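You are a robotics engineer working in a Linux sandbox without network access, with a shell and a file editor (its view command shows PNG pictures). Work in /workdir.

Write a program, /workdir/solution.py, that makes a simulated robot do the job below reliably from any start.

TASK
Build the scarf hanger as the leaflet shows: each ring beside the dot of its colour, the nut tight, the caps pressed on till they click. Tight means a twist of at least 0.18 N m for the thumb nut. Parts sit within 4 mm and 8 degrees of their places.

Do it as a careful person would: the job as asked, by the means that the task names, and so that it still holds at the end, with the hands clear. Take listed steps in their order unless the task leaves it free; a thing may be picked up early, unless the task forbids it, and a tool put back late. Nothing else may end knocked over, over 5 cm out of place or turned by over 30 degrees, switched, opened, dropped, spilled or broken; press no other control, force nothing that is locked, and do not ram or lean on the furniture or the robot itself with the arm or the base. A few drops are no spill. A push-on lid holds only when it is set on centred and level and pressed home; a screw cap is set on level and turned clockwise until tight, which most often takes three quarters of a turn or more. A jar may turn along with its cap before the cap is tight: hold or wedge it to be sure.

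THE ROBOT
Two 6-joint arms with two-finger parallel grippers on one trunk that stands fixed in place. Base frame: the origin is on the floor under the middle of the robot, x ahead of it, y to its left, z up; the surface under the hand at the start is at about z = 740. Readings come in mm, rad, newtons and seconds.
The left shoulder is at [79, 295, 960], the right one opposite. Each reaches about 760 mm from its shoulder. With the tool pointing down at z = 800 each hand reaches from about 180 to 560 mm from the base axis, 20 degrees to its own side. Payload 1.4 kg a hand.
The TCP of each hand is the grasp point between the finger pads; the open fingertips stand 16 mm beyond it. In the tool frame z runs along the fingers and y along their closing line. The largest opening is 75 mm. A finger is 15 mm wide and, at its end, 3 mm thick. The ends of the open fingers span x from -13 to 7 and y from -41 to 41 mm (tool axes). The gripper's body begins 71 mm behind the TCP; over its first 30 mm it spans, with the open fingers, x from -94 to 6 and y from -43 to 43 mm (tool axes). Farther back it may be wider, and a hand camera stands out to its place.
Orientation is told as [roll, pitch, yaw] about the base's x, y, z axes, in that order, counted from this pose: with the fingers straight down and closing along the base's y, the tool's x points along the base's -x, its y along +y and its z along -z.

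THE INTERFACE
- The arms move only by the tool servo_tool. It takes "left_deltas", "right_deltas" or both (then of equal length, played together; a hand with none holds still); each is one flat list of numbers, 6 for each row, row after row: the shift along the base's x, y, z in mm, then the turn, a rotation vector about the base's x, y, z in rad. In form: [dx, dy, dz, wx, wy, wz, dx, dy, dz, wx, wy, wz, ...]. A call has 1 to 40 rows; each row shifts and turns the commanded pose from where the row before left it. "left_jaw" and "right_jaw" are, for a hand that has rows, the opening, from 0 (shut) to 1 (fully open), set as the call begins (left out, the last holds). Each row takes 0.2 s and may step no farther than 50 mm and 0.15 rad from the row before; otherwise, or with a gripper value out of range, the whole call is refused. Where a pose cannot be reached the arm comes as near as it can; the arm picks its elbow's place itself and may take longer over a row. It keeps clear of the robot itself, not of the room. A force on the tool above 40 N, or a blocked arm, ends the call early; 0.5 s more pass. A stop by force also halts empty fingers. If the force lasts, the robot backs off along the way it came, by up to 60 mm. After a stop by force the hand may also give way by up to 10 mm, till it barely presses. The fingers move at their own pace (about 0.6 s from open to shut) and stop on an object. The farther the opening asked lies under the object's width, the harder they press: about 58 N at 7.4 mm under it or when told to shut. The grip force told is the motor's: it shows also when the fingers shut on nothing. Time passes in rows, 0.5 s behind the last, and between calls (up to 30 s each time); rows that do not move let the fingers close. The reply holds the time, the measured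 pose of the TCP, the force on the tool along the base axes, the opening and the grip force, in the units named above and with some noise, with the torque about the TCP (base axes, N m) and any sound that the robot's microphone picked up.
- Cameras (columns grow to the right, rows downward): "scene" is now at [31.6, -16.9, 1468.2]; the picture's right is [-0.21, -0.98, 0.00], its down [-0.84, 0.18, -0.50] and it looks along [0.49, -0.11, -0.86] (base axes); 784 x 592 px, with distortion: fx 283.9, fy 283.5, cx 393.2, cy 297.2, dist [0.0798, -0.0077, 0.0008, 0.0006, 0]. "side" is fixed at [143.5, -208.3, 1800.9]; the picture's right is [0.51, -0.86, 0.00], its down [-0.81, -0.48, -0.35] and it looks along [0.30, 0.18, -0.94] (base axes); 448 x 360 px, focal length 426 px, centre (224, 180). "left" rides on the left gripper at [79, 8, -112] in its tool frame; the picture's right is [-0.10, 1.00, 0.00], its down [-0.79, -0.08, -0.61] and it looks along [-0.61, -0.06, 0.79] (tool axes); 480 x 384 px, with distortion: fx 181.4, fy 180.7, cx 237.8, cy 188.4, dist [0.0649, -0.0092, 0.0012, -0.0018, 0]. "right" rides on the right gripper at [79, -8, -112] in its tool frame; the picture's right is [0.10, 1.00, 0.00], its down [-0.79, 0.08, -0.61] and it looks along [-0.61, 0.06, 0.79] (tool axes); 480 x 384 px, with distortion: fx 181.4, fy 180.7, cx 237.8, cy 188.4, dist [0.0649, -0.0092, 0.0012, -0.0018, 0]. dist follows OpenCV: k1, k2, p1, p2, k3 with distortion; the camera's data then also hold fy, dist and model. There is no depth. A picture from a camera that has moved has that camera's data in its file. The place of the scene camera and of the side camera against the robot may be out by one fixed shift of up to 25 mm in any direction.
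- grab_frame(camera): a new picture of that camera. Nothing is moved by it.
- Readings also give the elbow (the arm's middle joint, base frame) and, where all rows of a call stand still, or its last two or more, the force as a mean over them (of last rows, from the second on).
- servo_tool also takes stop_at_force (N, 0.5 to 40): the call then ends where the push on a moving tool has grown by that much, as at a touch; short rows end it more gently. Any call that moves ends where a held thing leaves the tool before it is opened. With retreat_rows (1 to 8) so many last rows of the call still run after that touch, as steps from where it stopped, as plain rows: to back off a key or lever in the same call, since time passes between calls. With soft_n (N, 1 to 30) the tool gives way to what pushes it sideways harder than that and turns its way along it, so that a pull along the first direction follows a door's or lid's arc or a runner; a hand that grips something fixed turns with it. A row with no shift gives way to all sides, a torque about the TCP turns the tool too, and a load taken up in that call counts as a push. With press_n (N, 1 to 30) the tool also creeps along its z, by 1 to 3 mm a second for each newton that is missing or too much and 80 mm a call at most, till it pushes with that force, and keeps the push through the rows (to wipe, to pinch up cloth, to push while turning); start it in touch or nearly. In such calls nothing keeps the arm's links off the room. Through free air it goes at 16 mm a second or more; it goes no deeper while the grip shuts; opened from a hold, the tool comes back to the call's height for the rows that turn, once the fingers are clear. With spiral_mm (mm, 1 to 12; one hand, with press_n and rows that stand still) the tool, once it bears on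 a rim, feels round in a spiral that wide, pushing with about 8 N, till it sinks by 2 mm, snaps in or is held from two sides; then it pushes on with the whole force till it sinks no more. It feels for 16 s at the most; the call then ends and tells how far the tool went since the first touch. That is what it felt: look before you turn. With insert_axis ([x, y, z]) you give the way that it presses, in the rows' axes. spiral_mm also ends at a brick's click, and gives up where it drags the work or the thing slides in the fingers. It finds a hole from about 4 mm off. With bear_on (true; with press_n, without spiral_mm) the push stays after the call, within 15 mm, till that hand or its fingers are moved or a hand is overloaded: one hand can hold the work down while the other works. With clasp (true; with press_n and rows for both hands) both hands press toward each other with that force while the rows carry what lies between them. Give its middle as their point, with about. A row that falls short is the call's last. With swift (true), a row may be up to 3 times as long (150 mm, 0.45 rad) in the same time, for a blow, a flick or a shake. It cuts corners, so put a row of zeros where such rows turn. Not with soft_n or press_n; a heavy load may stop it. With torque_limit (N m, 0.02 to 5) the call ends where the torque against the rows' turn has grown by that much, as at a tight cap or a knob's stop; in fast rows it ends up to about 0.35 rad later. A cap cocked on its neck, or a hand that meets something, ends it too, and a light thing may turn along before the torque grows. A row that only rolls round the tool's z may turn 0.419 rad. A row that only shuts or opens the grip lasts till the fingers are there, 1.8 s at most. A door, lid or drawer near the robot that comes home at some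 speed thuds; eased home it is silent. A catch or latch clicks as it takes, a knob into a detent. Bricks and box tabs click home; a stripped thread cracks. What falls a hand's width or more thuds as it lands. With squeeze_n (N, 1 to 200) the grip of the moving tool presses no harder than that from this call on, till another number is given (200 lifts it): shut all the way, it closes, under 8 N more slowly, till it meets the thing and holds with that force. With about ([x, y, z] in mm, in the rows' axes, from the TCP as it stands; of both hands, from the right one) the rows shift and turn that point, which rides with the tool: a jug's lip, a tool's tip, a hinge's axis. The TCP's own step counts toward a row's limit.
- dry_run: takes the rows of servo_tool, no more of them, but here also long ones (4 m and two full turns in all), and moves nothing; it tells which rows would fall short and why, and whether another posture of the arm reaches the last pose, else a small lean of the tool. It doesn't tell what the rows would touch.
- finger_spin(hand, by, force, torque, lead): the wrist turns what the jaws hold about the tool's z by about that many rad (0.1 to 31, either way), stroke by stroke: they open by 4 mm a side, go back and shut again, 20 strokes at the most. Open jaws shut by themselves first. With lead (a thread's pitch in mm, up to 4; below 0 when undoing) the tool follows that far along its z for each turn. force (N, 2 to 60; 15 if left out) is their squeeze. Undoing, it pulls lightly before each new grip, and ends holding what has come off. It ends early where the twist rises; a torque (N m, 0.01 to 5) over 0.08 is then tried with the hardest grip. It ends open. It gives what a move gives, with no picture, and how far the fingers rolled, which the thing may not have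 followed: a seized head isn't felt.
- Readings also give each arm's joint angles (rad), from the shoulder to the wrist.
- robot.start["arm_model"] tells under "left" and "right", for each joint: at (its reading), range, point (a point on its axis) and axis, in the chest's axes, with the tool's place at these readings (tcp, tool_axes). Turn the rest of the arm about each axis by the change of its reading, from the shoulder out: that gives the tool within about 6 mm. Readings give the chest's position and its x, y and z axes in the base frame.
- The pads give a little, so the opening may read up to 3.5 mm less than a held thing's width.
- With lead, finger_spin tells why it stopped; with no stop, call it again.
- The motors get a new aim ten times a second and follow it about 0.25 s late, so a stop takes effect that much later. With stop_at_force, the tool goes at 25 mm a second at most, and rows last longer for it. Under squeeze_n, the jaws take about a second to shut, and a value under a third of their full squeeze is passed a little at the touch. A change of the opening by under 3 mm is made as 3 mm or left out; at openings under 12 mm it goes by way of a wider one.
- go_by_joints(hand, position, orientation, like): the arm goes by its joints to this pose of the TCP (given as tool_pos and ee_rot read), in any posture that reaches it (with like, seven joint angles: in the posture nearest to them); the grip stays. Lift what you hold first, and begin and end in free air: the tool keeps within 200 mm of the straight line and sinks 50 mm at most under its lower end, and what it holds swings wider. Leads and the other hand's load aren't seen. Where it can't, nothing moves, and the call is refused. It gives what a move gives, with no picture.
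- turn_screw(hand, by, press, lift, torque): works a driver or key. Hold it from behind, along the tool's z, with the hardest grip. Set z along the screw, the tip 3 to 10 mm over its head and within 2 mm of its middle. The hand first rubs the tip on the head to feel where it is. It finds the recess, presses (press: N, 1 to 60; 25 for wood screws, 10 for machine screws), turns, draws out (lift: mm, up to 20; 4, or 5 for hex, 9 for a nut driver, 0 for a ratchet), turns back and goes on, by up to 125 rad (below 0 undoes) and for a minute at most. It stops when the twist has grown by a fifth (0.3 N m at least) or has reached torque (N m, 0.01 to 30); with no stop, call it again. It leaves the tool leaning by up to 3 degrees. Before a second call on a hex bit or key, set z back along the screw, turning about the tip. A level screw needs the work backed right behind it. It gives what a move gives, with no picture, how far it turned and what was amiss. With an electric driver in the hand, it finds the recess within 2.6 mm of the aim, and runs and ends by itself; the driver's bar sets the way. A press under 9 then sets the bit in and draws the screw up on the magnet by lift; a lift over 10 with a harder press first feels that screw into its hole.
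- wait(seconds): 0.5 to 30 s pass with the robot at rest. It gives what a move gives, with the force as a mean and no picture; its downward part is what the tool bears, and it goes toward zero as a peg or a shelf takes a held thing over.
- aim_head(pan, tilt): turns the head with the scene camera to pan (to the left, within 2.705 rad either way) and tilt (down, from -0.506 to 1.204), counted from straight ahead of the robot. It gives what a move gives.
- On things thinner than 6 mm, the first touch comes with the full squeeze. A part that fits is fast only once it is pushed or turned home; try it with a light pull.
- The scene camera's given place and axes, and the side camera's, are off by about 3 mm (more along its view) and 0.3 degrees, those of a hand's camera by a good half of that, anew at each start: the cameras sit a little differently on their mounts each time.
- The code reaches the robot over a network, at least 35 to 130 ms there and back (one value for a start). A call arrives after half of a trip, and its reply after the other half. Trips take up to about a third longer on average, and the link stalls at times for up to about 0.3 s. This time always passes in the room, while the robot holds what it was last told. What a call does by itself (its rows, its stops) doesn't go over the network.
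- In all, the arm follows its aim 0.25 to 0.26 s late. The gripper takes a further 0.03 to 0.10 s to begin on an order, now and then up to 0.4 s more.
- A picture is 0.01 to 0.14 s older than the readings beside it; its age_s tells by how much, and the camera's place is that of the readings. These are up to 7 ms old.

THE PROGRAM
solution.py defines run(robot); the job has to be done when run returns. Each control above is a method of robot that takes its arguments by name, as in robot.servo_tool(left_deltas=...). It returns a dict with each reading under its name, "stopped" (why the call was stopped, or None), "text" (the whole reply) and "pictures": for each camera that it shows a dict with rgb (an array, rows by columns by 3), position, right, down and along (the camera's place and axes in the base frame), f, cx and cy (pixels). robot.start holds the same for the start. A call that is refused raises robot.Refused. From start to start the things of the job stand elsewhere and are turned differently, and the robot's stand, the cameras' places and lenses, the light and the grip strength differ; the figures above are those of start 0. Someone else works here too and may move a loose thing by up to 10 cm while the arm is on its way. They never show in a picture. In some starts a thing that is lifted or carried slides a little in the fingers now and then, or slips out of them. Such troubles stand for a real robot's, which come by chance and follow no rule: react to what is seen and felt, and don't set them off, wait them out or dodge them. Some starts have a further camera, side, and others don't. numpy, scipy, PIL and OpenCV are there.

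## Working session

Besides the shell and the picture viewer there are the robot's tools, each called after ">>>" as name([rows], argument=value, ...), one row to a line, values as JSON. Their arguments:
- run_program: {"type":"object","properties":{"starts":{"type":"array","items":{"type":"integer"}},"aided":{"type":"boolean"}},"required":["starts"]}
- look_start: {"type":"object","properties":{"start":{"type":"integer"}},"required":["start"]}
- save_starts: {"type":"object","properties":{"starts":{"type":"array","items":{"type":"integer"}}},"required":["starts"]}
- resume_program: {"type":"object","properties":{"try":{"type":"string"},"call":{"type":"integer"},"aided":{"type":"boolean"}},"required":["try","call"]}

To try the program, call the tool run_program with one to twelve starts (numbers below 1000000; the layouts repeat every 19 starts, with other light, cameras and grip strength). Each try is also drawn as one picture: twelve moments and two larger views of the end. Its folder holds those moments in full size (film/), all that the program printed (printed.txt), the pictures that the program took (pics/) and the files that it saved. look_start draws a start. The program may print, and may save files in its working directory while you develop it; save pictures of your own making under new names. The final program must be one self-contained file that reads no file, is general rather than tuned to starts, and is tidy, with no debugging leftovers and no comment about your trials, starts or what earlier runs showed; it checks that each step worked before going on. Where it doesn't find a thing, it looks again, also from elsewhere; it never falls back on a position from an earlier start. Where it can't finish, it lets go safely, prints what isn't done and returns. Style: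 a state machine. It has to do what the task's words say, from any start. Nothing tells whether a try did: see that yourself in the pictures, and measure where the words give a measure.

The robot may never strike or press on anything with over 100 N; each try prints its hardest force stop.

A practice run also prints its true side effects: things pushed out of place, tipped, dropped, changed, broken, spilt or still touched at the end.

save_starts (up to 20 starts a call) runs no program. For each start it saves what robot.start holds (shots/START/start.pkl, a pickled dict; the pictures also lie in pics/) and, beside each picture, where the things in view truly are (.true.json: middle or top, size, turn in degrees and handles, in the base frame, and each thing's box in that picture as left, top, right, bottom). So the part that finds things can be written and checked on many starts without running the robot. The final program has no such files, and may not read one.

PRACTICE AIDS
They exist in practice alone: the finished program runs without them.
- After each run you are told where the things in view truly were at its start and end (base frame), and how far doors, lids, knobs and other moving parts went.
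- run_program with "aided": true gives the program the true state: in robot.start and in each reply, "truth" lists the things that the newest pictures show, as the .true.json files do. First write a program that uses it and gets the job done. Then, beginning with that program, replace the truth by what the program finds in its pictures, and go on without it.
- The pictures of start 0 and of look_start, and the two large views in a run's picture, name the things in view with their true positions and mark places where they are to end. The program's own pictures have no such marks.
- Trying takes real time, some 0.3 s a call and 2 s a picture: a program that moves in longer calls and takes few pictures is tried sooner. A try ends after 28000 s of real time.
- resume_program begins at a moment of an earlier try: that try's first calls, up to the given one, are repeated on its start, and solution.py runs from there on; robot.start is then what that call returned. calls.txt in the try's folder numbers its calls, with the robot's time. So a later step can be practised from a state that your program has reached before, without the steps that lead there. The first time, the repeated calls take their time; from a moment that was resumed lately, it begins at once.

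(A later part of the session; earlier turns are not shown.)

```bash
cd /workdir && cat src/h_job.py
```

```text
# ---------------------------------------------------------------- the job

PARKED = {"left": np.array([215.0, 520.0, 220.0, 0.6, 0.0]), "right": np.array([215.0, -520.0, 220.0, -0.6, 0.0])}
HEAD_AIMS = ((0.0, 0.95), (-0.15, 0.85), (0.15, 1.05))
SNUG_TWIST, FINAL_TWIST = 0.12, 0.36
PATIENCE, MOST_STEPS = 10, 300


class Hold:
    """A part in a hand. Its grip is its pose in the tool's frame."""

    def __init__(self, grasp, lying, view):
        self.arm, self.kind, self.width = grasp.arm, grasp.kind, grasp.arm.width
        self.pivot = flat(*grasp.spot[:2], 0, 0)
        self.outline = self.kind.outline - np.r_[grasp.spot[:2], np.zeros(9)]
        self.grip = inv(self.arm.tool) @ lying
        self.grip[1, 3] -= (self.grip @ self.pivot)[1, 3]
        self.grip = self.first_grip = self.fitted(view, [2.0, 0.4, 0.2, 0.003, 0.003, 0.09])

    @property
    def pose(self):
        return self.arm.tool @ self.grip

    @property
    def lost(self):
        return self.arm.width < self.width / 2

    def load(self):
        rim = self.kind.rim[::4, :2]
        return carry(self.grip, np.c_[rim, np.zeros(len(rim))])

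    def fitted(self, view, spread):
        """The grip that a view shows. The spread is along the pads, across them and upward."""
        spread = np.array(spread) * [1, 1, 1, 1, 1, 0.01 if self.kind.is_round else 1]
        frame = flat(0, 0, self.arm.stance[3], 0)
        problem = view.within(frame), self.outline, inv(frame) @ self.pose @ self.pivot, spread
        unmoved, moved = Fit(*problem, (1.5, 1.5, 1.5)), best_fit(*problem)
        fit = moved if moved.score > unmoved.score + 3 else unmoved
        note("grip", fit, problem[0], gap(fit.pose, problem[2])[:3], self.arm.width)
        return inv(self.arm.tool) @ frame @ fit.pose @ inv(self.pivot) if fit.share > 0.25 else self.grip

    def follow(self, view):
        """Keeps up with the part as it settles in the fingers. A picture cannot tell whether it slid along
        them or down, so one that has slid has to be taken anew."""
        spread = [2.5, 0.3, 0.1, 0.003, 0.01, 1] if self.kind.is_round else [2.0, 0.25, 0.5, 0.012, 0.035, 0.02]
        step = gap(self.fitted(view, spread), self.grip)
        self.grip = nudged(self.grip, step * (0.5 if self.kind.is_round and norm(step[:3]) < 1.2 else 1))
        slid = gap(self.grip @ self.pivot, self.first_grip @ self.pivot)
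        note("slid", slid[:3], np.degrees(slid[3:]))
        if self.lost or norm(slid[:3]) > (1.4 if self.kind.is_round else 2.5) or norm(slid[3:]) > 0.14:
            raise Trouble(f"the {self.kind.name} has slid in the fingers")


class State(enum.Enum):
    EXPLORE = "find the bar, the table and the leaflet"
    CALIBRATE = "learn where an arm truly is"
    SURVEY = "find the bar and the loose parts again"
    PLAN = "choose the next step"
    SEARCH = "look for a missing part with the hands' cameras"
    SLIDE = "slide the bar to where there is room"
    PICK = "take a part"
    LAY = "set the part down on the table"
    MOUNT = "put the part on its pin"
    INSPECT = "see that the part sits in its seat"
    TIGHTEN = "turn the nut tight"
    PRESS = "press a cap home"
    RECOVER = "let go safely after a trouble"
    FINISH = "clear the hands and tell what is not done"
    END = "stop"


class Builder:
    """The state machine. Each state has a method of its name, which gives the next state."""

    def __init__(self, robot):
        self.robot, self.state = robot, State.EXPLORE
        self.arms = left, right = [Arm(robot, hand) for hand in HANDS]
        left.peer, right.peer = right, left
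        self.bench = self.hop = self.hold = self.site = None
        self.scene_drop, self.setbacks, self.relocating = 0.0, 0, False

    def run(self):
        for step in itertools.count():
            if self.state is State.END:
                break
            if step == MOST_STEPS:
                self.setbacks, self.state = PATIENCE + 1, State.RECOVER
            checkpoint(self)
            try:
                self.state = getattr(self, self.state.name.lower())()
            except (Trouble, self.robot.Refused) as trouble:
                print(f"Trying to {self.state.value}: {trouble}.")
                self.setbacks += 1
                self.state = State.RECOVER if self.setbacks <= PATIENCE + 3 else State.FINISH

    @property
    def seat(self):
        """The first seat whose part is not yet fast."""
        return next((seat for seat in self.bench.seats if not seat.done), None)

    # -------- moving and looking

    def travel(self, arm, goal, width=None, load=NO_LOAD, slack=0):
        for attempt, slack in enumerate((slack, TIGHT, TIGHT, TIGHT)):
            obstacles = self.bench.obstacles(slack=slack)
            stances = self.bench.route(arm, obstacles, goal, arm.width if width is None else width, load)
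            if stances is not None:
                arm.move(tool_at(stances), width=width, rest=2)
                if effort(arm.stance, goal) < 35:
                    return
            if attempt in (1, 2):
                inward = ARM_BASE[arm.hand][:2] * (0, 0.8) + (340, 0) - arm.stance[:2]
                arm.shift([*(12 * inward / max(norm(inward), 12)), 25, 0, 0, 0], pace=0.25)
        raise Trouble(f"the {arm.hand} hand has no free way")

    def park(self):
        for arm in self.arms:
            if effort(arm.stance, PARKED[arm.hand]) > 50:
                self.travel(arm, PARKED[arm.hand])

    def scene(self):
        view = View(self.robot.grab_frame(camera="scene")["pictures"]["scene"])
        view.pose[2, 3] -= self.scene_drop
        return view

    def look(self, arm):
        return self.bench.prepared(arm.look())

    def sight_bar(self, view):
        """The bar's pose as a hand's view shows it."""
        fit = self.bench.fit_bar(view, [(self.hold.kind, self.hold.pose)] if self.hold else [])
        if fit.share < 0.5:
            raise Trouble("the bar is not where it was")
        self.bench.bar = levelled(fit.pose)
        return fit.pose

    # -------- finding out

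    def explore(self):
        for arm in self.arms:
            arm.move(tool_at(between(arm.stance, PARKED[arm.hand], 8)), width=WIDE_OPEN)
        pan, tilt = HEAD_AIMS[self.setbacks % len(HEAD_AIMS)]
        self.robot.aim_head(pan=pan, tilt=tilt)
        view = self.scene()
        x, y = np.meshgrid(np.arange(380, 560, 6), np.arange(-350, 350, 6))
        view.balance(np.c_[x.ravel(), y.ravel(), np.full(x.size, TABLE)])
        bar = find_bar(view, (200, -400), (760, 400)).pose
        colours = read_dots(view, bar)
        if colours is None:
            raise Trouble("the dots are not in sight")
        bar = Fit(view, dotted_bar(colours), bar, np.array([20, 20, 20, 0.003, 0.003, 0.02]), (3, 2, 1.5, 1.5, 1.5)).pose
        self.scene_drop += bar[2, 3] - TABLE
        view.pose[2, 3] -= bar[2, 3] - TABLE
        bar = levelled(bar)
        low, high = find_table(view, bar)
        leaflet = find_leaflet(view, (low[0] + 150, bar[1, 3] - 250), (high[0] - 60, bar[1, 3] + 250))
        if leaflet is None:
            raise Trouble("the leaflet is not in sight")
        self.bench = Bench(bar, colours, low, high, leaflet)
        note("bench", bar[:2, 3], np.degrees(yaw_of(bar)), low, high, leaflet[:2, 3], colours)
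        return State.SURVEY

    def calibrate(self):
        bench, arm = self.bench, next(arm for arm in self.arms if not arm.calibration.done)
        arm.calibration = calibration = Calibration(arm.hand, arm.calibration.mount)
        for stance in calibration_stances(bench, arm, self.setbacks):
            known = len(calibration.sightings)
            self.travel(arm, stance, slack=WIDE if known < 2 else 0)
            view = self.look(arm)
            spread = np.array([20, 20, 8, 0.05, 0.05, 0.06]) / (1 + known / 2)
            fit = seek_bar(view, bench.bar_outline, bench.bar, spread)
            note("bar", arm.hand, fit, view)
            if fit.count > 90 and fit.share > 0.55:
                calibration.add(arm.reading, view, fit, bench.bar)
        self.park()
        fit = bench.fit_bar(bench.prepared(self.scene()))
        if len(calibration.sightings) < 5 or fit.share < 0.5 or bar_apart(fit.pose, bench.bar) > 3:
            raise Trouble("the bar has not stayed in sight and in place")
        calibration.done = True
        return State.PLAN

    def survey(self):
        self.park()
        if self.setbacks > PATIENCE:
            return State.FINISH
        bench, view = self.bench, self.bench.prepared(self.scene())
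        fit = bench.fit_bar(view)
        if fit.share < 0.5:
            fit = find_bar(view, bench.low - 40, bench.high)
        bench.bar = grounded(fit.pose, view.pose[:3, 3])
        check_rings(bench, view)
        find_parts(bench, view)
        note("survey", view, fit, [part.kind.name[:2] for part in bench.parts])
        return State.PLAN

    def search(self):
        bench, kind = self.bench, self.seat.kind
        marks = bench.bare[::5]
        view = bench.prepared(self.scene())
        worth = np.where(view.shows(view.project(marks)), 1.0, 5.0)
        views = [outlooks(bench, arm, (*bench.low - 100, 60, -2.2, 0), (*bench.high, 130, 2.2, 0.7), marks, ROOMY,
                          self.setbacks) for arm in self.arms]
        for _ in range(10):
            arm, (stances, shown) = max(zip(self.arms, views), key=lambda pair: (pair[1][1] @ worth).max())
            best = np.argmax(shown @ worth)
            worth[shown[best]] *= 0.1
            if effort(arm.peer.stance, PARKED[arm.peer.hand]) > 50:
                self.park()
            self.travel(arm, stances[best], width=WIDE_OPEN)
            view = self.look(arm)
            found = sightings(view, table_view(bench, view, view.pose[:2, 3] - 260, view.pose[:2, 3] + 260), kind, 1)
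            note("search", view, stances[best], len(found))
            if found:
                bench.parts += found
                self.park()
                return State.PLAN
        raise Trouble(f"the {kind.name} is nowhere to be seen")

    def plan(self):
        bench, seat = self.bench, self.seat
        if not all(arm.calibration.done for arm in self.arms):
            return State.CALIBRATE
        if seat is None:
            return State.FINISH
        if seat.filled and not seat.checked:
            return State.INSPECT
        if seat.filled and seat.kind is CAP:
            return State.PRESS
        if seat.filled and np.isfinite(plan_tightening(self.arms, bench.bar, bench.obstacles(BAR)).cost):
            return State.TIGHTEN
        if self.site is None or not self.relocating and bar_apart(self.site, bench.bar) > 15:
            self.site = choose_site(bench, self.arms)
            self.relocating = self.site is not bench.bar
        staying = not self.relocating
        zone = bench.reserved(bench.bar if staying else self.site)
        wanted = [part for part in bench.parts if part.kind is seat.kind]
        in_way = [part for part in bench.parts if lies_in(zone, part) and not (staying and part in wanted)]
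        if in_way and (seat.filled or not staying or not seat.kind.is_round):
            self.hop = plan_fetch(bench, self.arms, in_way, zone, None, self.setbacks)
        elif not staying:
            return State.SLIDE
        elif seat.filled:
            self.site = None
            raise Trouble("the nut is out of reach")
        elif not wanted:
            return State.SEARCH
        else:
            self.hop = plan_fetch(bench, self.arms, wanted, zone, seat, self.setbacks)
        hop = self.hop
        note("HOP", hop.part.kind.name, hop.grasp.arm.hand, hop.grasp.spot, np.degrees(hop.grasp.pitch), hop.part.pose[:2, 3], hop.goal[:2, 3], bool(hop.seat), hop.cost)
        return State.PICK

    # -------- handling

    def reach_over(self, grasp, lying):
        """Brings the open hand over a thing and looks at it."""
        self.travel(grasp.arm, grasp.stance(lying, LOOK_HEIGHT), width=opening(grasp.width))
        return self.look(grasp.arm)

    def lower(self, grasp, lying, seen_floor=TABLE):
        """Brings the open fingers down beside a thing. Tells how high the table is there."""
        arm, level = grasp.arm, np.clip(seen_floor - TABLE, -8, 4) / 2
        arm.approach(tool_at(grasp.stance(lying, level)), (16, 9, 3))
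        floor = arm.touch_down(3 + GRIP_HEIGHT)
        height = arm.stance[2]
        if height > level + 5.5:
            raise Trouble(f"a finger has landed on something beside the {grasp.kind.name}")
        arm.rise_to(floor + GRIP_HEIGHT)
        note("low", gap(arm.tool, tool_at(grasp.stance(lying)))[:2], arm.tool[2, 3] - floor, height)
        return TABLE + height

    def grip(self, grasp):
        grasp.arm.servo(width=0, rest=4)
        note("shut", grasp.arm.stance[2], grasp.arm.width)
        if not -4.5 < grasp.arm.width - grasp.width < 3:
            raise Trouble(f"the fingers did not close on the {grasp.kind.name}")

    def release(self, arm):
        arm.servo(width=arm.width + 14, rest=3, squeeze_n=200)
        self.hold = None
        arm.withdraw(32)

    def slide(self):
        bench = self.bench
        grasp = sliding_grasp(bench, self.arms, self.site, bench.obstacles(BAR))
        if grasp is None:
            self.site = None
            raise Trouble("no hand can take the bar")
        arm = grasp.arm
        self.sight_bar(self.reach_over(grasp, bench.bar))
        self.lower(grasp, bench.bar)
        self.grip(grasp)
        for _ in range(3):
            self.sight_bar(self.look(arm))
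            note("slide", gap(self.site, bench.bar))
            if bar_apart(self.site, bench.bar) < 5:
                break
            grip = inv(bench.bar) @ arm.calibration.true_tool(arm.command)
            if arm.servo(arm.calibration.reading_for(slide(bench.bar, self.site) @ grip), pace=0.2, rest=2):
                raise Trouble("the bar does not slide")
            bench.bar = self.site
        self.relocating = False
        self.release(arm)
        return State.SURVEY

    def pick(self):
        grasp, part = self.hop.grasp, self.hop.part
        arm, planned = grasp.arm, grasp.stance(part.pose)
        view = self.reach_over(grasp, part.pose)
        fit = sight_part(self.bench, view, part)
        if fit is None:
            self.bench.parts.remove(part)
            raise Trouble(f"the {part.kind.name} is not where it was")
        note("pick", part.kind.name, fit, view, gap(fit.pose, part.pose)[:3])
        part.pose = levelled(fit.pose)
        stance = grasp.stance(part.pose)
        if effort(stance, planned) > 35 or joint_room(arm.calibration.joints_for(tool_at(stance))) < 0.03:
            self.park()
            return State.PLAN
        floor = self.lower(grasp, part.pose, fit.pose[2, 3])
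        self.grip(grasp)
        middle = flat(*part.kind.middle[:2], 0, 0)
        lying = grounded(fit.pose @ middle, view.pose[:3, 3], floor) @ inv(middle)
        self.bench.parts.remove(part)
        self.hold = Hold(grasp, lying, self.look(arm))
        arm.rise(30)
        return State.MOUNT if self.hop.seat else State.LAY

    def carry_to(self, lift):
        hold = self.hold
        if not hold.lost:
            self.travel(hold.arm, self.hop.end_grasp.stance(self.hop.goal, lift), load=hold.load())
        if hold.lost:
            raise Trouble(f"the {hold.kind.name} has slipped out of the fingers")

    def set_down(self, anywhere):
        hold, arm = self.hold, self.hold.arm
        arm.touch_down(hold.pose[2, 3] - TABLE - 2)
        if hold.pose[2, 3] > TABLE + 6 and not anywhere:
            raise Trouble(f"something lies under the {hold.kind.name}")
        arm.rise_to(arm.tool[2, 3] + 0.7)
        self.bench.parts.append(Part(hold.kind, levelled(hold.pose)))
        self.release(arm)

    def lay(self):
        self.carry_to(26)
        self.set_down(anywhere=self.hop.goal is self.hop.part.pose)
        return State.SURVEY

    # -------- mounting

    def sight_seat(self):
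        """Where the held part has to go, by a new picture of it and of the bar."""
        hold, view = self.hold, self.look(self.hold.arm)
        hold.follow(view)
        bar = self.sight_bar(view)
        x, y, z = (bar @ self.seat.pose)[:3, 3]
        goal = flat(x, y, yaw_of(hold.pose if hold.kind.is_round else bar), z)
        note("sight", gap(hold.pose, goal)[:3], np.degrees(gap(hold.pose, goal)[3:]))
        return goal

    def hover(self, aim):
        """Brings the held part's hole just over its pin, aiming off by so much. Tells where its seat is."""
        hold, arm = self.hold, self.hold.arm
        for stage in range(7):
            goal = self.sight_seat()
            miss = gap(goal, hold.pose)[:3] + (*aim, self.seat.lift + 2.5)
            if norm(miss[:2]) < 0.4 + 0.12 * stage and miss[2] > -2 or stage == 6:
                return goal
            if miss[2] > 1.2:
                arm.rise_to(arm.tool[2, 3] + miss[2] + 1)
            else:
                arm.shift(np.r_[0.7 * miss[:2], min(miss[2], 0) * 0.7, 0, 0, 0], pace=0.1)

    def comes_free(self, height):
        """Lifts the held part off its pin. Where the bar comes along, sets both down again."""
        arm = self.hold.arm
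        before = (self.sight_bar(self.look(arm)) @ self.seat.pose)[2, 3]
        arm.rise_to(arm.tool[2, 3] + height)
        lifted = (self.sight_bar(self.look(arm)) @ self.seat.pose)[2, 3] - before
        note("lifted", lifted)
        if lifted > 2.5:
            arm.touch_down(lifted - 1)
        return lifted <= 2.5

    def thread(self):
        """Puts the held part's hole over its pin. Where it lands on the pin's tip, it is worked about there;
        if that does not help, the next go aims off against the miss."""
        hold, arm, seat, aim = self.hold, self.hold.arm, self.seat, np.zeros(2)

        def depth():
            return goal[2, 3] + seat.lift - hold.pose[2, 3]

        arm.move([raised(self.sight_seat() @ inv(hold.grip), seat.lift + 7)])
        for _ in range(6):
            goal = self.hover(aim)
            arm.rise(depth() - 6.5, pace=0.06, rest=2)
            goal = self.sight_seat()
            miss = gap(goal, hold.pose)[:2]
            note("SUNK", _, depth(), -miss, arm.push, aim)
            if depth() < 3 and norm(miss) < 6:
                if hold.kind.is_round:
                    arm.turn_about(hold.pose[:3, 3], [0.2, -0.2, 0], rest=2)
                else:
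                    arm.rub(0.7 * miss, 2.4)
                goal = self.sight_seat()
                note("RUBBED", depth(), gap(hold.pose, goal)[:2], arm.push)
            if 2.5 < depth() < seat.sure_depth:
                arm.rise(depth() - seat.sure_depth - 2.5, pace=0.06, rest=2)
                goal = self.sight_seat()
            note("DEPTH", depth(), gap(hold.pose, goal)[:2], arm.push)
            if depth() > seat.sure_depth and norm(gap(hold.pose, goal)[:2]) < 3.2:
                return goal
            if not self.comes_free(max(depth(), 0) + 4):
                return goal
            aim = np.clip(aim + 0.7 * miss, -2.5, 2.5)
        raise Trouble(f"the {hold.kind.name} does not go on its pin")

    def mount(self):
        hold, arm, seat = self.hold, self.hold.arm, self.seat
        self.carry_to(seat.lift + 12)
        clicks = arm.clicks
        goal = self.thread()
        if seat.kind is CAP:
            seat.done = arm.clicks > clicks or arm.press_home()
        elif seat.kind is not NUT:
            arm.touch_down(hold.pose[2, 3] - goal[2, 3])
            note("DOWN", gap(hold.pose, goal), arm.push)
            if hold.pose[2, 3] - goal[2, 3] > 2:
                arm.turn_about(goal[:3, 3], [0.1, -0.1, 0], rest=2)
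                arm.touch_down(0)
                note("DOWN2", gap(hold.pose, goal), arm.push)
            if hold.pose[2, 3] - goal[2, 3] > seat.lift - seat.sure_depth:
                raise Trouble(f"the {seat.kind.name} does not go down its pin")
        arm.rise_to(arm.tool[2, 3] + 0.7)
        self.release(arm)
        seat.filled = True
        return self.succeeded() if seat.done else State.INSPECT

    def succeeded(self):
        self.setbacks = 0
        return State.SURVEY

    def seat_fit(self, view):
        """The fit of the newest part in its seat, and how far off it sits."""
        seat, bar = self.seat, self.sight_bar(view)
        fit = best_fit(view, seat.kind.outline, bar @ seat.pose, np.array([0.7, 0.7, 3, 0.04, 0.04, 0.04]))
        note("SEATED", seat.kind.name, fit, view, gap(inv(bar) @ fit.pose, seat.pose))
        return fit, gap(inv(bar) @ fit.pose, seat.pose)

    def inspect(self):
        seat, grasp = self.seat, self.hop.end_grasp
        stance = grasp.stance(self.bench.bar @ seat.pose, LOOK_HEIGHT)
        if effort(grasp.arm.stance, stance) > 40:
            self.travel(grasp.arm, stance)
        fit, off = self.seat_fit(self.look(grasp.arm))
        loose = seat.kind in (NUT, CAP)
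        if (fit.share < 0.4 or norm(off[:2]) > 3 or off[2] > (seat.lift if loose else 2.7)
                or abs(off[5]) > 0.1 and not seat.kind.is_round):
            seat.filled = False
            if not seat.kind.is_round:
                self.bench.parts.append(Part(seat.kind, levelled(fit.pose)))
            raise Trouble(f"the {seat.kind.name} does not sit in its seat")
        seat.checked, seat.done = True, not loose
        return State.SURVEY if loose else self.succeeded()

    def press(self):
        bench, seat = self.bench, self.seat
        costs = [handling_costs(arm, CAP, (bench.bar @ seat.pose)[None], bench.obstacles())[0] for arm in self.arms]
        grasp = easiest(self.arms, CAP, costs)
        if grasp is None:
            raise Trouble("the cap is out of reach")
        arm = grasp.arm
        self.travel(arm, grasp.stance(bench.bar @ seat.pose, LOOK_HEIGHT), width=0)
        self.sight_bar(self.look(arm))
        arm.approach(tool_at(grasp.stance(bench.bar @ seat.pose, CAP.height)), (12, 7, 3))
        clicked, firm = arm.press_home(), arm.push > 0.8 * FIRM_PUSH
        height = arm.stance[2]
        arm.withdraw(32)
        if not (clicked or firm and abs(height - BAR_TOP - CAP.height) < 3):
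            raise Trouble("the cap does not click")
        seat.done = True
        return self.succeeded()

    def take_nut(self, plan, squeeze):
        """Shuts the fingers, which stand round the nut, on its middle and clear of the disc."""
        arm = plan.arm
        for height in NUT_GRIP_HEIGHT + np.array([0, 1.5, 3]):
            x, y, z = (self.sight_bar(self.look(arm)) @ flat(0, STUD_Y, 0, height))[:3, 3]
            miss = gap(tool_at((x, y, z - TABLE, plan.high, 0)), arm.tool)[:3]
            if norm(miss) > 14:
                break
            if norm(miss) > 1.2:
                arm.shift([*(0.9 * miss), 0, 0, 0], pace=0.1)
            arm.servo(width=0, rest=6, squeeze_n=squeeze)
            note("take", miss, np.array([x, y, z - TABLE]) - arm.stance[:3], arm.width)
            if 22 < arm.width < 30:
                return
            arm.servo(width=NUT_OPENING, rest=3, squeeze_n=200)
        raise Trouble("the fingers did not close on the nut")

    def stroke(self, plan, nut, idle, snug):
        """Takes the nut and turns it, in one sweep while it runs free and by small steps once it is snug.
        Tells how hard it came to turn."""
        arm = plan.arm

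        def commands(first, last):
            yaws = np.linspace(first, last, int(abs(last - first) / 0.12) + 2)[1:]
            return arm.calibration.reading_for(tool_at([(*nut[:2], nut[2] - TABLE, yaw, 0) for yaw in yaws]))

        arm.servo(commands(arm.stance[3], plan.high), rest=2, pace=1.0 if idle else 0.2)
        self.take_nut(plan, 200 if snug else 15)
        twist = 0.0
        if snug:
            for yaw in np.arange(plan.high, plan.low + 0.07, -0.07)[:14]:
                arm.servo(commands(yaw, yaw - 0.07), rest=3)
                twist = arm.twist - np.median(idle or [0.05])
                note("twist", arm.stance, twist, arm.peer.stance)
                if twist > FINAL_TWIST:
                    break
        elif arm.servo(commands(plan.high, plan.low), rest=2, torque_limit=SNUG_TWIST):
            twist = SNUG_TWIST
        else:
            idle.append(arm.twist)
        note("stroke", arm.stance, arm.twist, twist, arm.peer.stance)
        arm.servo(width=NUT_OPENING, rest=3, squeeze_n=200)
        return twist

    def tighten(self):
        bench, seat = self.bench, self.seat
        plan = plan_tightening(self.arms, bench.bar, bench.obstacles(BAR))
        arm, helper, idle, twist = plan.arm, plan.arm.peer, [], 0.0
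        self.travel(arm, np.r_[plan.stud[:2], 55, plan.high, 0], width=NUT_OPENING)
        self.sight_bar(self.look(arm))
        if norm(carry(bench.bar, [[0, STUD_Y, 0]])[0] - plan.stud) > 10:
            raise Trouble("the bar has moved")
        self.travel(helper, plan.steadying.stance(bench.bar, LOOK_HEIGHT), width=opening(plan.steadying.width))
        self.lower(plan.steadying, bench.bar)
        helper.servo(width=plan.steadying.width + 9, rest=3)
        nut = (self.sight_bar(self.look(arm)) @ flat(0, STUD_Y, 0, NUT_GRIP_HEIGHT))[:3, 3]
        arm.move(tool_at([(*nut[:2], NUT_GRIP_HEIGHT + 16, plan.high, 0)]))
        for _ in range(8 + int(50 / (plan.high - plan.low))):
            twist = self.stroke(plan, nut, idle, twist >= SNUG_TWIST)
            if twist > FINAL_TWIST:
                break
        arm.withdraw(32)
        self.release(helper)
        if twist <= FINAL_TWIST or self.seat_fit(self.look(arm))[1][2] > 4.5:
            self.setbacks += 2
            raise Trouble("the nut does not come down tight")
        seat.done, self.site = True, None
        return self.succeeded()

    # -------- troubles and the end

    def recover(self):
        if self.bench is None:
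            return State.EXPLORE
        hold, hop = self.hold, self.hop
        if hold and not hold.lost:
            seat, hop.seat = hop.seat, None
            if seat and hold.kind is NUT and norm(gap(hold.pose, self.bench.bar @ seat.pose)[:3]) < seat.lift + 4:
                if not self.comes_free(8):
                    seat.filled = True
                    self.release(hold.arm)
                    return State.INSPECT
            hold.arm.withdraw(max(TABLE + 45 - hold.pose[2, 3], 0))
            hop.goal, hop.end_grasp = hop.part.pose, hop.grasp
            return State.LAY
        self.hold = None
        for arm in self.arms:
            if arm.stance[2] < 28:
                self.release(arm)
        return State.SURVEY

    def finish(self):
        with contextlib.suppress(Trouble, self.robot.Refused):
            if self.hold:
                self.set_down(anywhere=True)
            if self.bench:
                self.park()
        seats = self.bench.seats if self.bench else seats_in_order(COLOURS)
        missing = [seat.kind.name for seat in seats if not seat.done]
        print("Not done: " + ", ".join(missing) + "." if missing else "The hanger is built.")
        return State.END
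```

```bash
cd /workdir && cat src/g_plan.py src/f_survey.py
```

```text
# ---------------------------------------------------------------- planning

PITCHES = np.radians([0, 8, 16, 24, 32, 40, 47])
GRIP_HEIGHT, LOOK_HEIGHT = 2.0, 30.0


def grasps_round(middle, radius, width, degrees):
    """Grasps as (x, y, tool yaw, width) that close toward the middle of a circle, both ways round."""
    return [(*(middle + radius * np.array([np.cos(a), np.sin(a)])), a + side, width)
            for a in np.radians(degrees) for side in (-np.pi / 2, np.pi / 2)]


RING_GRASPS = np.array(grasps_round(RING_MIDDLE, 0, 2 * RING_OUT, range(-48, 49, 12))
                       + grasps_round(RING_MIDDLE, RING_OUT - 3, 6.0, range(-210, 31, 15)))
BAR_GRASPS = np.array([(side * x, (back - 37.5) / 2, yaw, back + 37.5)
                       for x, back in ((117, 16), (185, -1)) for side in (-1, 1) for yaw in (0, np.pi)])
GRASPS = {BAR: BAR_GRASPS,
          HOOK: np.array(grasps_round(BOW_MIDDLE, (BOW_OUT + BOW_IN) / 2, BOW_OUT - BOW_IN, range(-34, 171, 12))
                         + grasps_round(NECK_MIDDLE, 0, BOW_OUT - BOW_IN, [132.3])),
          **{ring: RING_GRASPS for ring in RINGS.values()},
          **{kind: np.array(grasps_round(np.zeros(2), 0, width, range(0, 180, 12)))
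             for kind, width in ((DISC, 36), (NUT, 28), (CAP, 17))}}


def opening(width):
    return np.minimum(width + 18, WIDE_OPEN)


def grasp_stances(poses, grasps, pitches):
    """Stances by pose, grasp and pitch."""
    stances = np.zeros(poses.shape[:-2] + (len(grasps), len(pitches), 5))
    stances[..., :3] = carry(poses, np.c_[grasps[:, :2], np.full(len(grasps), GRIP_HEIGHT - TABLE)])[..., None, :]
    stances[..., 3] = wrapped(yaw_of(poses)[..., None] + grasps[:, 2])[..., None]
    stances[..., 4] = pitches
    return stances


def handling_costs(arm, kind, poses, obstacles, room=0.06):
    """How awkward it is to take or set down a part, by pose, grasp and pitch."""
    grasps = GRASPS[kind]
    stances = grasp_stances(poses, grasps, PITCHES)
    allowed = np.zeros(stances.shape[:-1], bool)
    for width in set(grasps[:, 3]):
        some = stances[:, grasps[:, 3] == width]
        allowed[:, grasps[:, 3] == width] = obstacles.allow(arm, some, opening(width), room=room)
    above = stances[allowed] + (0, 0, LOOK_HEIGHT, 0, 0)
    allowed[allowed] = obstacles.allow(arm, above, opening(grasps[:, 3].min()), room=room - 0.03)
    cramp = np.maximum(0.3 - joint_room(arm.calibration.joints_for(tool_at(stances))), 0)
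    return np.where(allowed, (PITCHES / 0.8) ** 2 + (cramp / 0.22) ** 2, np.inf)


@functools.cache
def seating_costs(arm, kind):
    """What it adds, by grasp and pitch, to have to bring a part's hole exactly over its pin: the hole
    should be in plain sight, and near the fingers, since the wrist gives way to a long lever."""
    grasps, costs = GRASPS[kind], 5 * (PITCHES / 0.8) ** 2
    if kind.is_round:
        return costs
    costs = costs + np.maximum(norm(grasps[:, :2], axis=1, keepdims=True) ** 2 - 43 ** 2, 0) / 60 ** 2
    tab = np.c_[box_points(-9, 9, -9, 9), np.full(4, 11)]
    for width in set(grasps[:, 3]):
        view = arm.masked(arm.lens, np.eye(4), width)
        grips = inv(tool_at(grasp_stances(flat(0, 0), grasps[grasps[:, 3] == width], PITCHES))) @ flat(0, 0)
        hidden = 1 - view.shows(view.project(carry(grips, tab)), 12).mean(-1)
        sight = carry(inv(grips), [view.pose[:3, 3]])[..., 0, :]
        slant = norm(sight[..., :2], axis=-1) / sight[..., 2]
        costs[grasps[:, 3] == width] += 4 * hidden + 0.25 * slant ** 2
    return costs


def footprint(kind, margin):
    """Points that cover a part and a margin round it."""
    corners = np.vstack([piece[::2] if len(piece) > 8 else piece for piece in kind.pieces])
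    corners = np.vstack([corners, kind.middle[:2], (0, 0)])
    points = (corners[:, None] + np.vstack([disc_points((0, 0), margin, 6), (0, 0)])).reshape(-1, 2)
    return np.c_[points, np.zeros(len(points))]


def lies_in(zone, part):
    return not zone.clear(carry(levelled(part.pose), footprint(part.kind, 0)) + UP)


def free_spots(bench, kind, obstacles, count):
    """Some poses in which a part may be laid on the table, those that both arms reach first."""
    chance = np.random.default_rng(0)
    places = chance.uniform(np.r_[bench.low, -np.pi], np.r_[bench.high, np.pi], (6000, 3))
    nearer, farther = np.sort([norm(places[:, :2] - ARM_BASE[hand][:2], axis=1) for hand in HANDS], 0)
    places = places[np.argsort(np.maximum(farther, 560) + chance.exponential(150, len(places)) + 999 * (nearer > 540))]
    poses = flat(places[:, 0], places[:, 1], places[:, 2] * (not kind.is_round))
    points = carry(poses, footprint(kind, 9)) + UP
    return poses[obstacles.clear(points) & (bench.overhang(points) < -6)][:count]


class Grasp:
    """How an arm takes a thing: where in the thing's frame, across what width, and how it leans."""

    def __init__(self, arm, kind, index, pitch):
        self.arm, self.kind, self.spot, self.pitch = arm, kind, GRASPS[kind][index], PITCHES[pitch]
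        self.width = self.spot[3]

    def stance(self, lying, lift=0.0):
        return grasp_stances(lying, self.spot[None], [self.pitch])[0, 0] + (0, 0, lift, 0, 0)


def easiest(arms, kind, costs):
    """The grasp with the least of the costs by arm, grasp and pitch; None where none is possible."""
    k, index, pitch = np.unravel_index(np.argmin(costs), np.shape(costs))
    return Grasp(arms[k], kind, index, pitch) if np.isfinite(np.min(costs)) else None


class Hop:
    """One carry of a part, to a pose on the table or to its seat."""

    def __init__(self, part, grasp, goal, end_grasp, seat, cost):
        self.part, self.grasp, self.goal, self.end_grasp, self.seat, self.cost = part, grasp, goal, end_grasp, seat, cost


def plan_hop(bench, arms, part, zone, seat, slack, attempt):
    """The first carry of the easiest chain that takes a part to its seat, by way of up to two spots on the
    table where it changes hands or grasp. Without a seat, the carry to a spot outside the zone.
    Later attempts stray ever farther from the easiest grasp."""
    kind, obstacles, roomy = part.kind, bench.obstacles(part, slack), bench.obstacles(part, ROOMY)
    taken = Obstacles(np.maximum(roomy.heights, zone.heights))
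    known = np.array([part.pose] + ([bench.bar @ seat.pose] if seat else []))
    chance = np.random.default_rng(attempt)
    whim = chance.random((len(arms), len(GRASPS[kind]), 1)) + chance.random((len(arms), 1, len(PITCHES)))
    for spot_count in (0, 160, 400) if seat else (160, 400):
        poses = np.r_[known, free_spots(bench, kind, taken, spot_count)]
        spots = slice(len(known), None)
        costs = np.stack([np.r_[handling_costs(arm, kind, known, obstacles),
                                handling_costs(arm, kind, poses[spots], roomy, room=0.16)] for arm in arms], 1)
        costs[0] += 0.25 * np.clip(attempt - 1, 0, 4) * (whim - 0.5)
        to_go = np.full(len(poses), np.inf)
        if seat:
            costs[1] += [np.broadcast_to(seating_costs(arm, kind), costs.shape[2:]) for arm in arms]
            to_go[1] = 0
        else:
            to_go[spots] = norm(poses[spots, :2, 3] - part.pose[:2, 3], axis=1) / 500
        # A round part need not be set down with the yaw that it was taken with.
        links = costs.min(2, keepdims=True) if kind.is_round else costs
        shape, links = links.shape, links.reshape(len(poses), -1)
        for _ in range(2 if seat else 0):
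            to_go[spots] = 1 + (links[spots] + (links + to_go[:, None]).min(0)).min(1)
        totals = 1 + links[0] + links + to_go[:, None]
        if totals.min() < (5 if spot_count else 2.2):
            break
    if not np.isfinite(totals.min()):
        return None
    node, k, first, pitch = np.unravel_index(totals.argmin(), shape)
    last = first
    if kind.is_round:
        yaws = GRASPS[kind][:, 2]
        twist = np.abs(wrapped(yaws + yaw_of(poses[node]) - (yaws + yaw_of(poses[0]))[:, None]))
        both = costs[0, k, :, pitch, None] + costs[node, k, :, pitch] + 0.02 * twist
        first, last = np.unravel_index(both.argmin(), both.shape)
    return Hop(part, Grasp(arms[k], kind, first, pitch), poses[node], Grasp(arms[k], kind, last, pitch),
               seat if node < len(known) else None, totals.min())


def sliding_grasp(bench, arms, site, obstacles):
    """The easiest grasp by which to slide the bar to a site. Its tapering ends would slip out of a grip."""
    costs = np.array([handling_costs(arm, BAR, slide(bench.bar, site, 4), obstacles).max(0) for arm in arms])
    return easiest(arms, BAR, np.where(np.abs(BAR_GRASPS[:, :1]) < 150, costs, np.inf))


SPIN_RADIUS, NUT_GRIP_HEIGHT, NUT_OPENING = 116.0, BAR_TOP + DISC_TOP + 5, 42.0


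def longest_stroke(arm, stud, obstacles):
    """The widest range of yaws through which a hand can turn over the stud."""
    yaws = np.arange(-3.1, 3.1, 0.1)
    stances = np.stack(np.broadcast_arrays(*stud[:2], NUT_GRIP_HEIGHT, yaws, 0.0), -1)
    free = (obstacles.allow(arm, stances, NUT_OPENING, room=0.1)
            & obstacles.allow(arm, at_height(stances, 50), NUT_OPENING, room=0.03))
    runs = np.flatnonzero(np.diff(np.r_[0, free, 0])).reshape(-1, 2)
    first, end = max(runs, key=np.diff, default=(0, 1))
    return yaws[first], yaws[end - 1]


def steadying_costs(arm, bar, stud, obstacles):
    """How awkward it is, by grasp and pitch, to straddle the near end of the bar clear of the hand at the nut."""
    stances = grasp_stances(bar, BAR_GRASPS, PITCHES)
    apart = norm(carry(tool_at(stances), PALM)[..., :2] - stud[:2], axis=-1).min(-1) - SPIN_RADIUS
    possible = (apart > 42) & ((stances[..., 1] - stud[1]) * ARM_BASE[arm.hand][1] > 0)
    return np.where(possible, handling_costs(arm, BAR, bar[None], obstacles)[0] + np.maximum(48 - apart, 0) / 10, np.inf)


class Tightening:
    """How one arm turns the nut, from the high yaw to the low one, while its peer keeps the bar from turning."""

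    def __init__(self, arm, bar, obstacles):
        self.arm, self.stud = arm, carry(bar, [[0, STUD_Y, 0]])[0]
        self.low, self.high = longest_stroke(arm, self.stud, obstacles)
        costs = steadying_costs(arm.peer, bar, self.stud, obstacles)
        self.steadying = easiest([arm.peer], BAR, costs[None])
        self.cost = 4 / (self.high - self.low) - 1.5 + costs.min() if self.high - self.low > 0.8 else np.inf


def plan_tightening(arms, bar, obstacles):
    return min((Tightening(arm, bar, obstacles) for arm in arms), key=lambda plan: plan.cost)


def building_cost(bench, arms, site, seats):
    """How awkward it is to fill these seats with the bar at a site."""
    clamped = bench.seats[2].done
    shapes = [carry(site @ seat.pose, footprint(seat.kind, 0)) for seat in bench.seats if seat.filled or seat in seats]
    overhang = bench.overhang(np.vstack([carry(site, footprint(BAR, 0))] + shapes[clamped:]))
    points = np.vstack([carry(site, footprint(BAR, 0))] + shapes) + UP
    if overhang > 20 or not bench.fixed[TIGHT].clear(points):
        return np.inf
    cost = max(overhang + 14, 0) / 8 + clamped * max(bench.overhang(points), 0) / 40 + (not bench.fixed[ROOMY].clear(points))
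    for kind in dict.fromkeys(seat.kind for seat in seats):
        poses = np.array([site @ seat.pose for seat in seats if seat.kind is kind])
        costs = [handling_costs(arm, kind, poses, bench.fixed[0]) + seating_costs(arm, kind) for arm in arms]
        cost += np.min(costs, (0, 2, 3)).sum()
        if kind is NUT:
            cost += plan_tightening(arms, site, bench.fixed[0]).cost
    return cost


def choose_site(bench, arms):
    """Where to go on building: where the bar lies, unless it is much easier elsewhere. The bar may be
    moved again between the work at the stud and the work at the pegs."""
    stages = [[seat for seat in seats if not seat.done] for seats in (bench.seats[:3], bench.seats[3:])]
    now, *later = [seats for seats in stages if seats]

    def cost_at(site, limit):
        cost = building_cost(bench, arms, site, now)
        if cost < limit:
            zone = bench.reserved(site)
            cost += sum(lies_in(zone, part) for part in bench.parts)
            cost += sum(min(building_cost(bench, arms, site, seats), 5) for seats in later)
        return cost

    best, least = bench.bar, cost_at(bench.bar, np.inf)
    x, y, yaw = *bench.bar[:2, 3], yaw_of(bench.bar)
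    sites = np.array([flat(x + dx, y + dy, yaw + share * (np.sign(yaw) * np.pi / 2 - yaw))
                      for dx in range(-180, 141, 10) for dy in (0, -35, 35, -70, 70) for share in (1, 0.5)])
    moves = 2.5 + bar_apart(sites, bench.bar) / 100
    for move, site in sorted(zip(moves, sites), key=lambda pair: pair[0]):
        if move < least:
            cost = move + cost_at(site, least - move)
            if cost < least and sliding_grasp(bench, arms, site, bench.fixed[0]):
                best, least = site, cost
    note("site", least, gap(best, bench.bar))
    return best


def grasp_room(bench, arms, part):
    """The room on the table that a hand would need to take a part if nothing else lay near."""
    room = Obstacles()
    grasp = easiest(arms, part.kind, [handling_costs(arm, part.kind, part.pose[None], bench.fixed[TIGHT])[0] for arm in arms])
    for point in carry(tool_at(grasp.stance(part.pose)), np.vstack([*fingers(opening(grasp.width)), PALM])) if grasp else []:
        if point[2] < TABLE + 18:
            room.add(point[None], 18, 10)
    return room


def plan_fetch(bench, arms, parts, zone, seat, attempt):
    """The easiest carry that brings one of the parts nearer to the seat, or without a seat out of the zone.
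    That may be to take away a part that lies in the hand's way."""
    for slack in (0, TIGHT):
        hops = [hop for part in parts if (hop := plan_hop(bench, arms, part, zone, seat, slack, attempt))]
        if hops:
            return min(hops, key=lambda hop: hop.cost)
    for part in parts:
        room = grasp_room(bench, arms, part)
        both = Obstacles(np.maximum(room.heights, zone.heights))
        for other in bench.parts:
            if other is not part and lies_in(room, other):
                if hop := plan_hop(bench, arms, other, both, None, TIGHT, attempt):
                    return hop
    raise Trouble(f"no hand can bring the {parts[0].kind.name} to its place")


# ---------------------------------------------------------------- the survey

def find_bar(view, low, high):
    """The bar's fit in a picture from afar."""
    fits = [seek_bar(view, BAR.outline, T, np.array([10, 10, 10, 0.003, 0.003, 0.04]))
            for _, T in TopView(view, low, high, BAR_TOP).matches(BAR, 3)]
    best = max(fits, key=lambda fit: fit.count, default=None)
    if best is None or best.count < 90:
        raise Trouble("the bar is not in sight")
    return best


def sightings(view, top, kind, count):
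    """Up to so many parts of a kind that lie in a top view, the surest first."""
    found = []
    for score, T in top.matches(kind, count + 2):
        fit = Fit(view, kind.outline, T, lying_spread(kind, 4), (2.5, 1.5, 1.5))
        note("cand", kind.name, float(score), fit)
        if score > (0.7 if kind is CAP else 0.38):
            found.append((score + fit.share / 2, Part(kind, levelled(fit.pose))))
    return [part for _, part in sorted(found, key=lambda pair: -pair[0])][:count]


def table_view(bench, view, low=-np.inf, high=np.inf):
    """A top view of the table between low and high, without the hanger."""
    for kind, T in [(BAR, bench.bar)] + bench.seated():
        hide_thing(view, kind, T)
    return TopView(view, np.maximum(low, bench.low - (10, 70)), np.minimum(high, bench.high + (0, 70)))


def check_rings(bench, view):
    """Reopens the seat of any ring without a cap that a view of the whole table no longer shows there."""
    for seat, cap in zip(bench.seats[3:8], bench.seats[8:]):
        if seat.done and not cap.filled:
            T = bench.bar @ seat.pose
            top = TopView(view, T[:2, 3] - 90, T[:2, 3] + 90)
            note("ringcheck", float(top.score(seat.kind, T)))
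            if top.shows(Part(seat.kind, T).place, RING_OUT) and top.score(seat.kind, T) < 0.12:
                seat.filled = seat.checked = seat.done = False


def find_parts(bench, view):
    """Renews the list of loose parts from a view of the whole table. What it hides stays as it was known."""
    top, wanted, parts = table_view(bench, view), [seat.kind for seat in bench.seats if not seat.filled], []
    for kind in dict.fromkeys(wanted):
        found = sightings(view, top, kind, wanted.count(kind))
        found += [part for part in bench.parts if part.kind is kind and not top.shows(part.place)
                  and all(norm(part.place - other.place) > 12 for other in found)]
        parts += found[:wanted.count(kind)]
    bench.parts = parts


def sight_part(bench, view, part):
    """A loose part's fit in a hand's view, at or near its known pose; None if the view does not show it."""
    kind, best, most = part.kind, None, 1.0
    reach = 25 if kind is CAP else 110
    top = table_view(bench, view, part.place - reach, part.place + reach)
    for bonus, T in [(0.1, part.pose)] + [(0, T) for _, T in top.matches(kind, 3)]:
        fit = best_fit(view, kind.outline, T, lying_spread(kind, 4, 3), 4)
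        score = top.score(kind, grounded(fit.pose, view.pose[:3, 3]))
        note("cand", kind.name, float(score), fit)
        if (merit := score + 1.5 * fit.share + bonus) > most:
            best, most = fit, merit
    return best


def outlooks(bench, arm, low, high, marks, slack, attempt):
    """Free stances between low and high, and which of the marks the hand's camera shows well from each."""
    stances = np.random.default_rng(attempt).uniform(low, high, (5000, 5))
    stances = stances[bench.obstacles(slack=slack).allow(arm, stances, WIDE_OPEN, room=0.15)][:400]
    shown = []
    for tool in tool_at(stances):
        view = arm.masked(arm.lens, tool, WIDE_OPEN)
        bench.hide_leaflet(view)
        shown.append(view.shows(view.project(marks), 25) & (norm(marks - view.pose[:3, 3], axis=1) < 300))
    return stances, np.array(shown)


def calibration_stances(bench, arm, attempt):
    """Stances as unlike as can be that show much of the bar, the one farthest from the leaflet first.
    Each is within reach by what is known of the arm when its turn comes."""
    x, y = bench.bar[:2, 3]
    stances, shown = outlooks(bench, arm, (x - 220, y - 280, 55, -2.6, -0.1), (x + 120, y + 280, 120, 2.6, 0.45),
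                              carry(bench.bar, BAR.outline[:, [0, 1, 5]]), WIDE, attempt)
    stances = stances[shown.sum(1) >= min(120, np.quantile(shown.sum(1), 0.8))]
    joints = arm.calibration.joints_for(tool_at(stances)) * [2, 2, 2, 1.5, 2, 0.7]
    chosen = [int(np.argmin(stances[:, 0]))]
    while len(chosen) < 7:
        chosen.append(int(norm(joints[:, None] - joints[chosen], axis=-1).min(1).argmax()))
    stance, obstacles = stances[chosen[0]], bench.obstacles(slack=ROOMY)
    while chosen:
        stance = stances[chosen.pop(int(effort(stances[chosen], stance).argmin()))]
        yield stances[np.argmin(effort(stances, stance) + 999 * ~obstacles.allow(arm, stances, WIDE_OPEN, room=0.12))]
```

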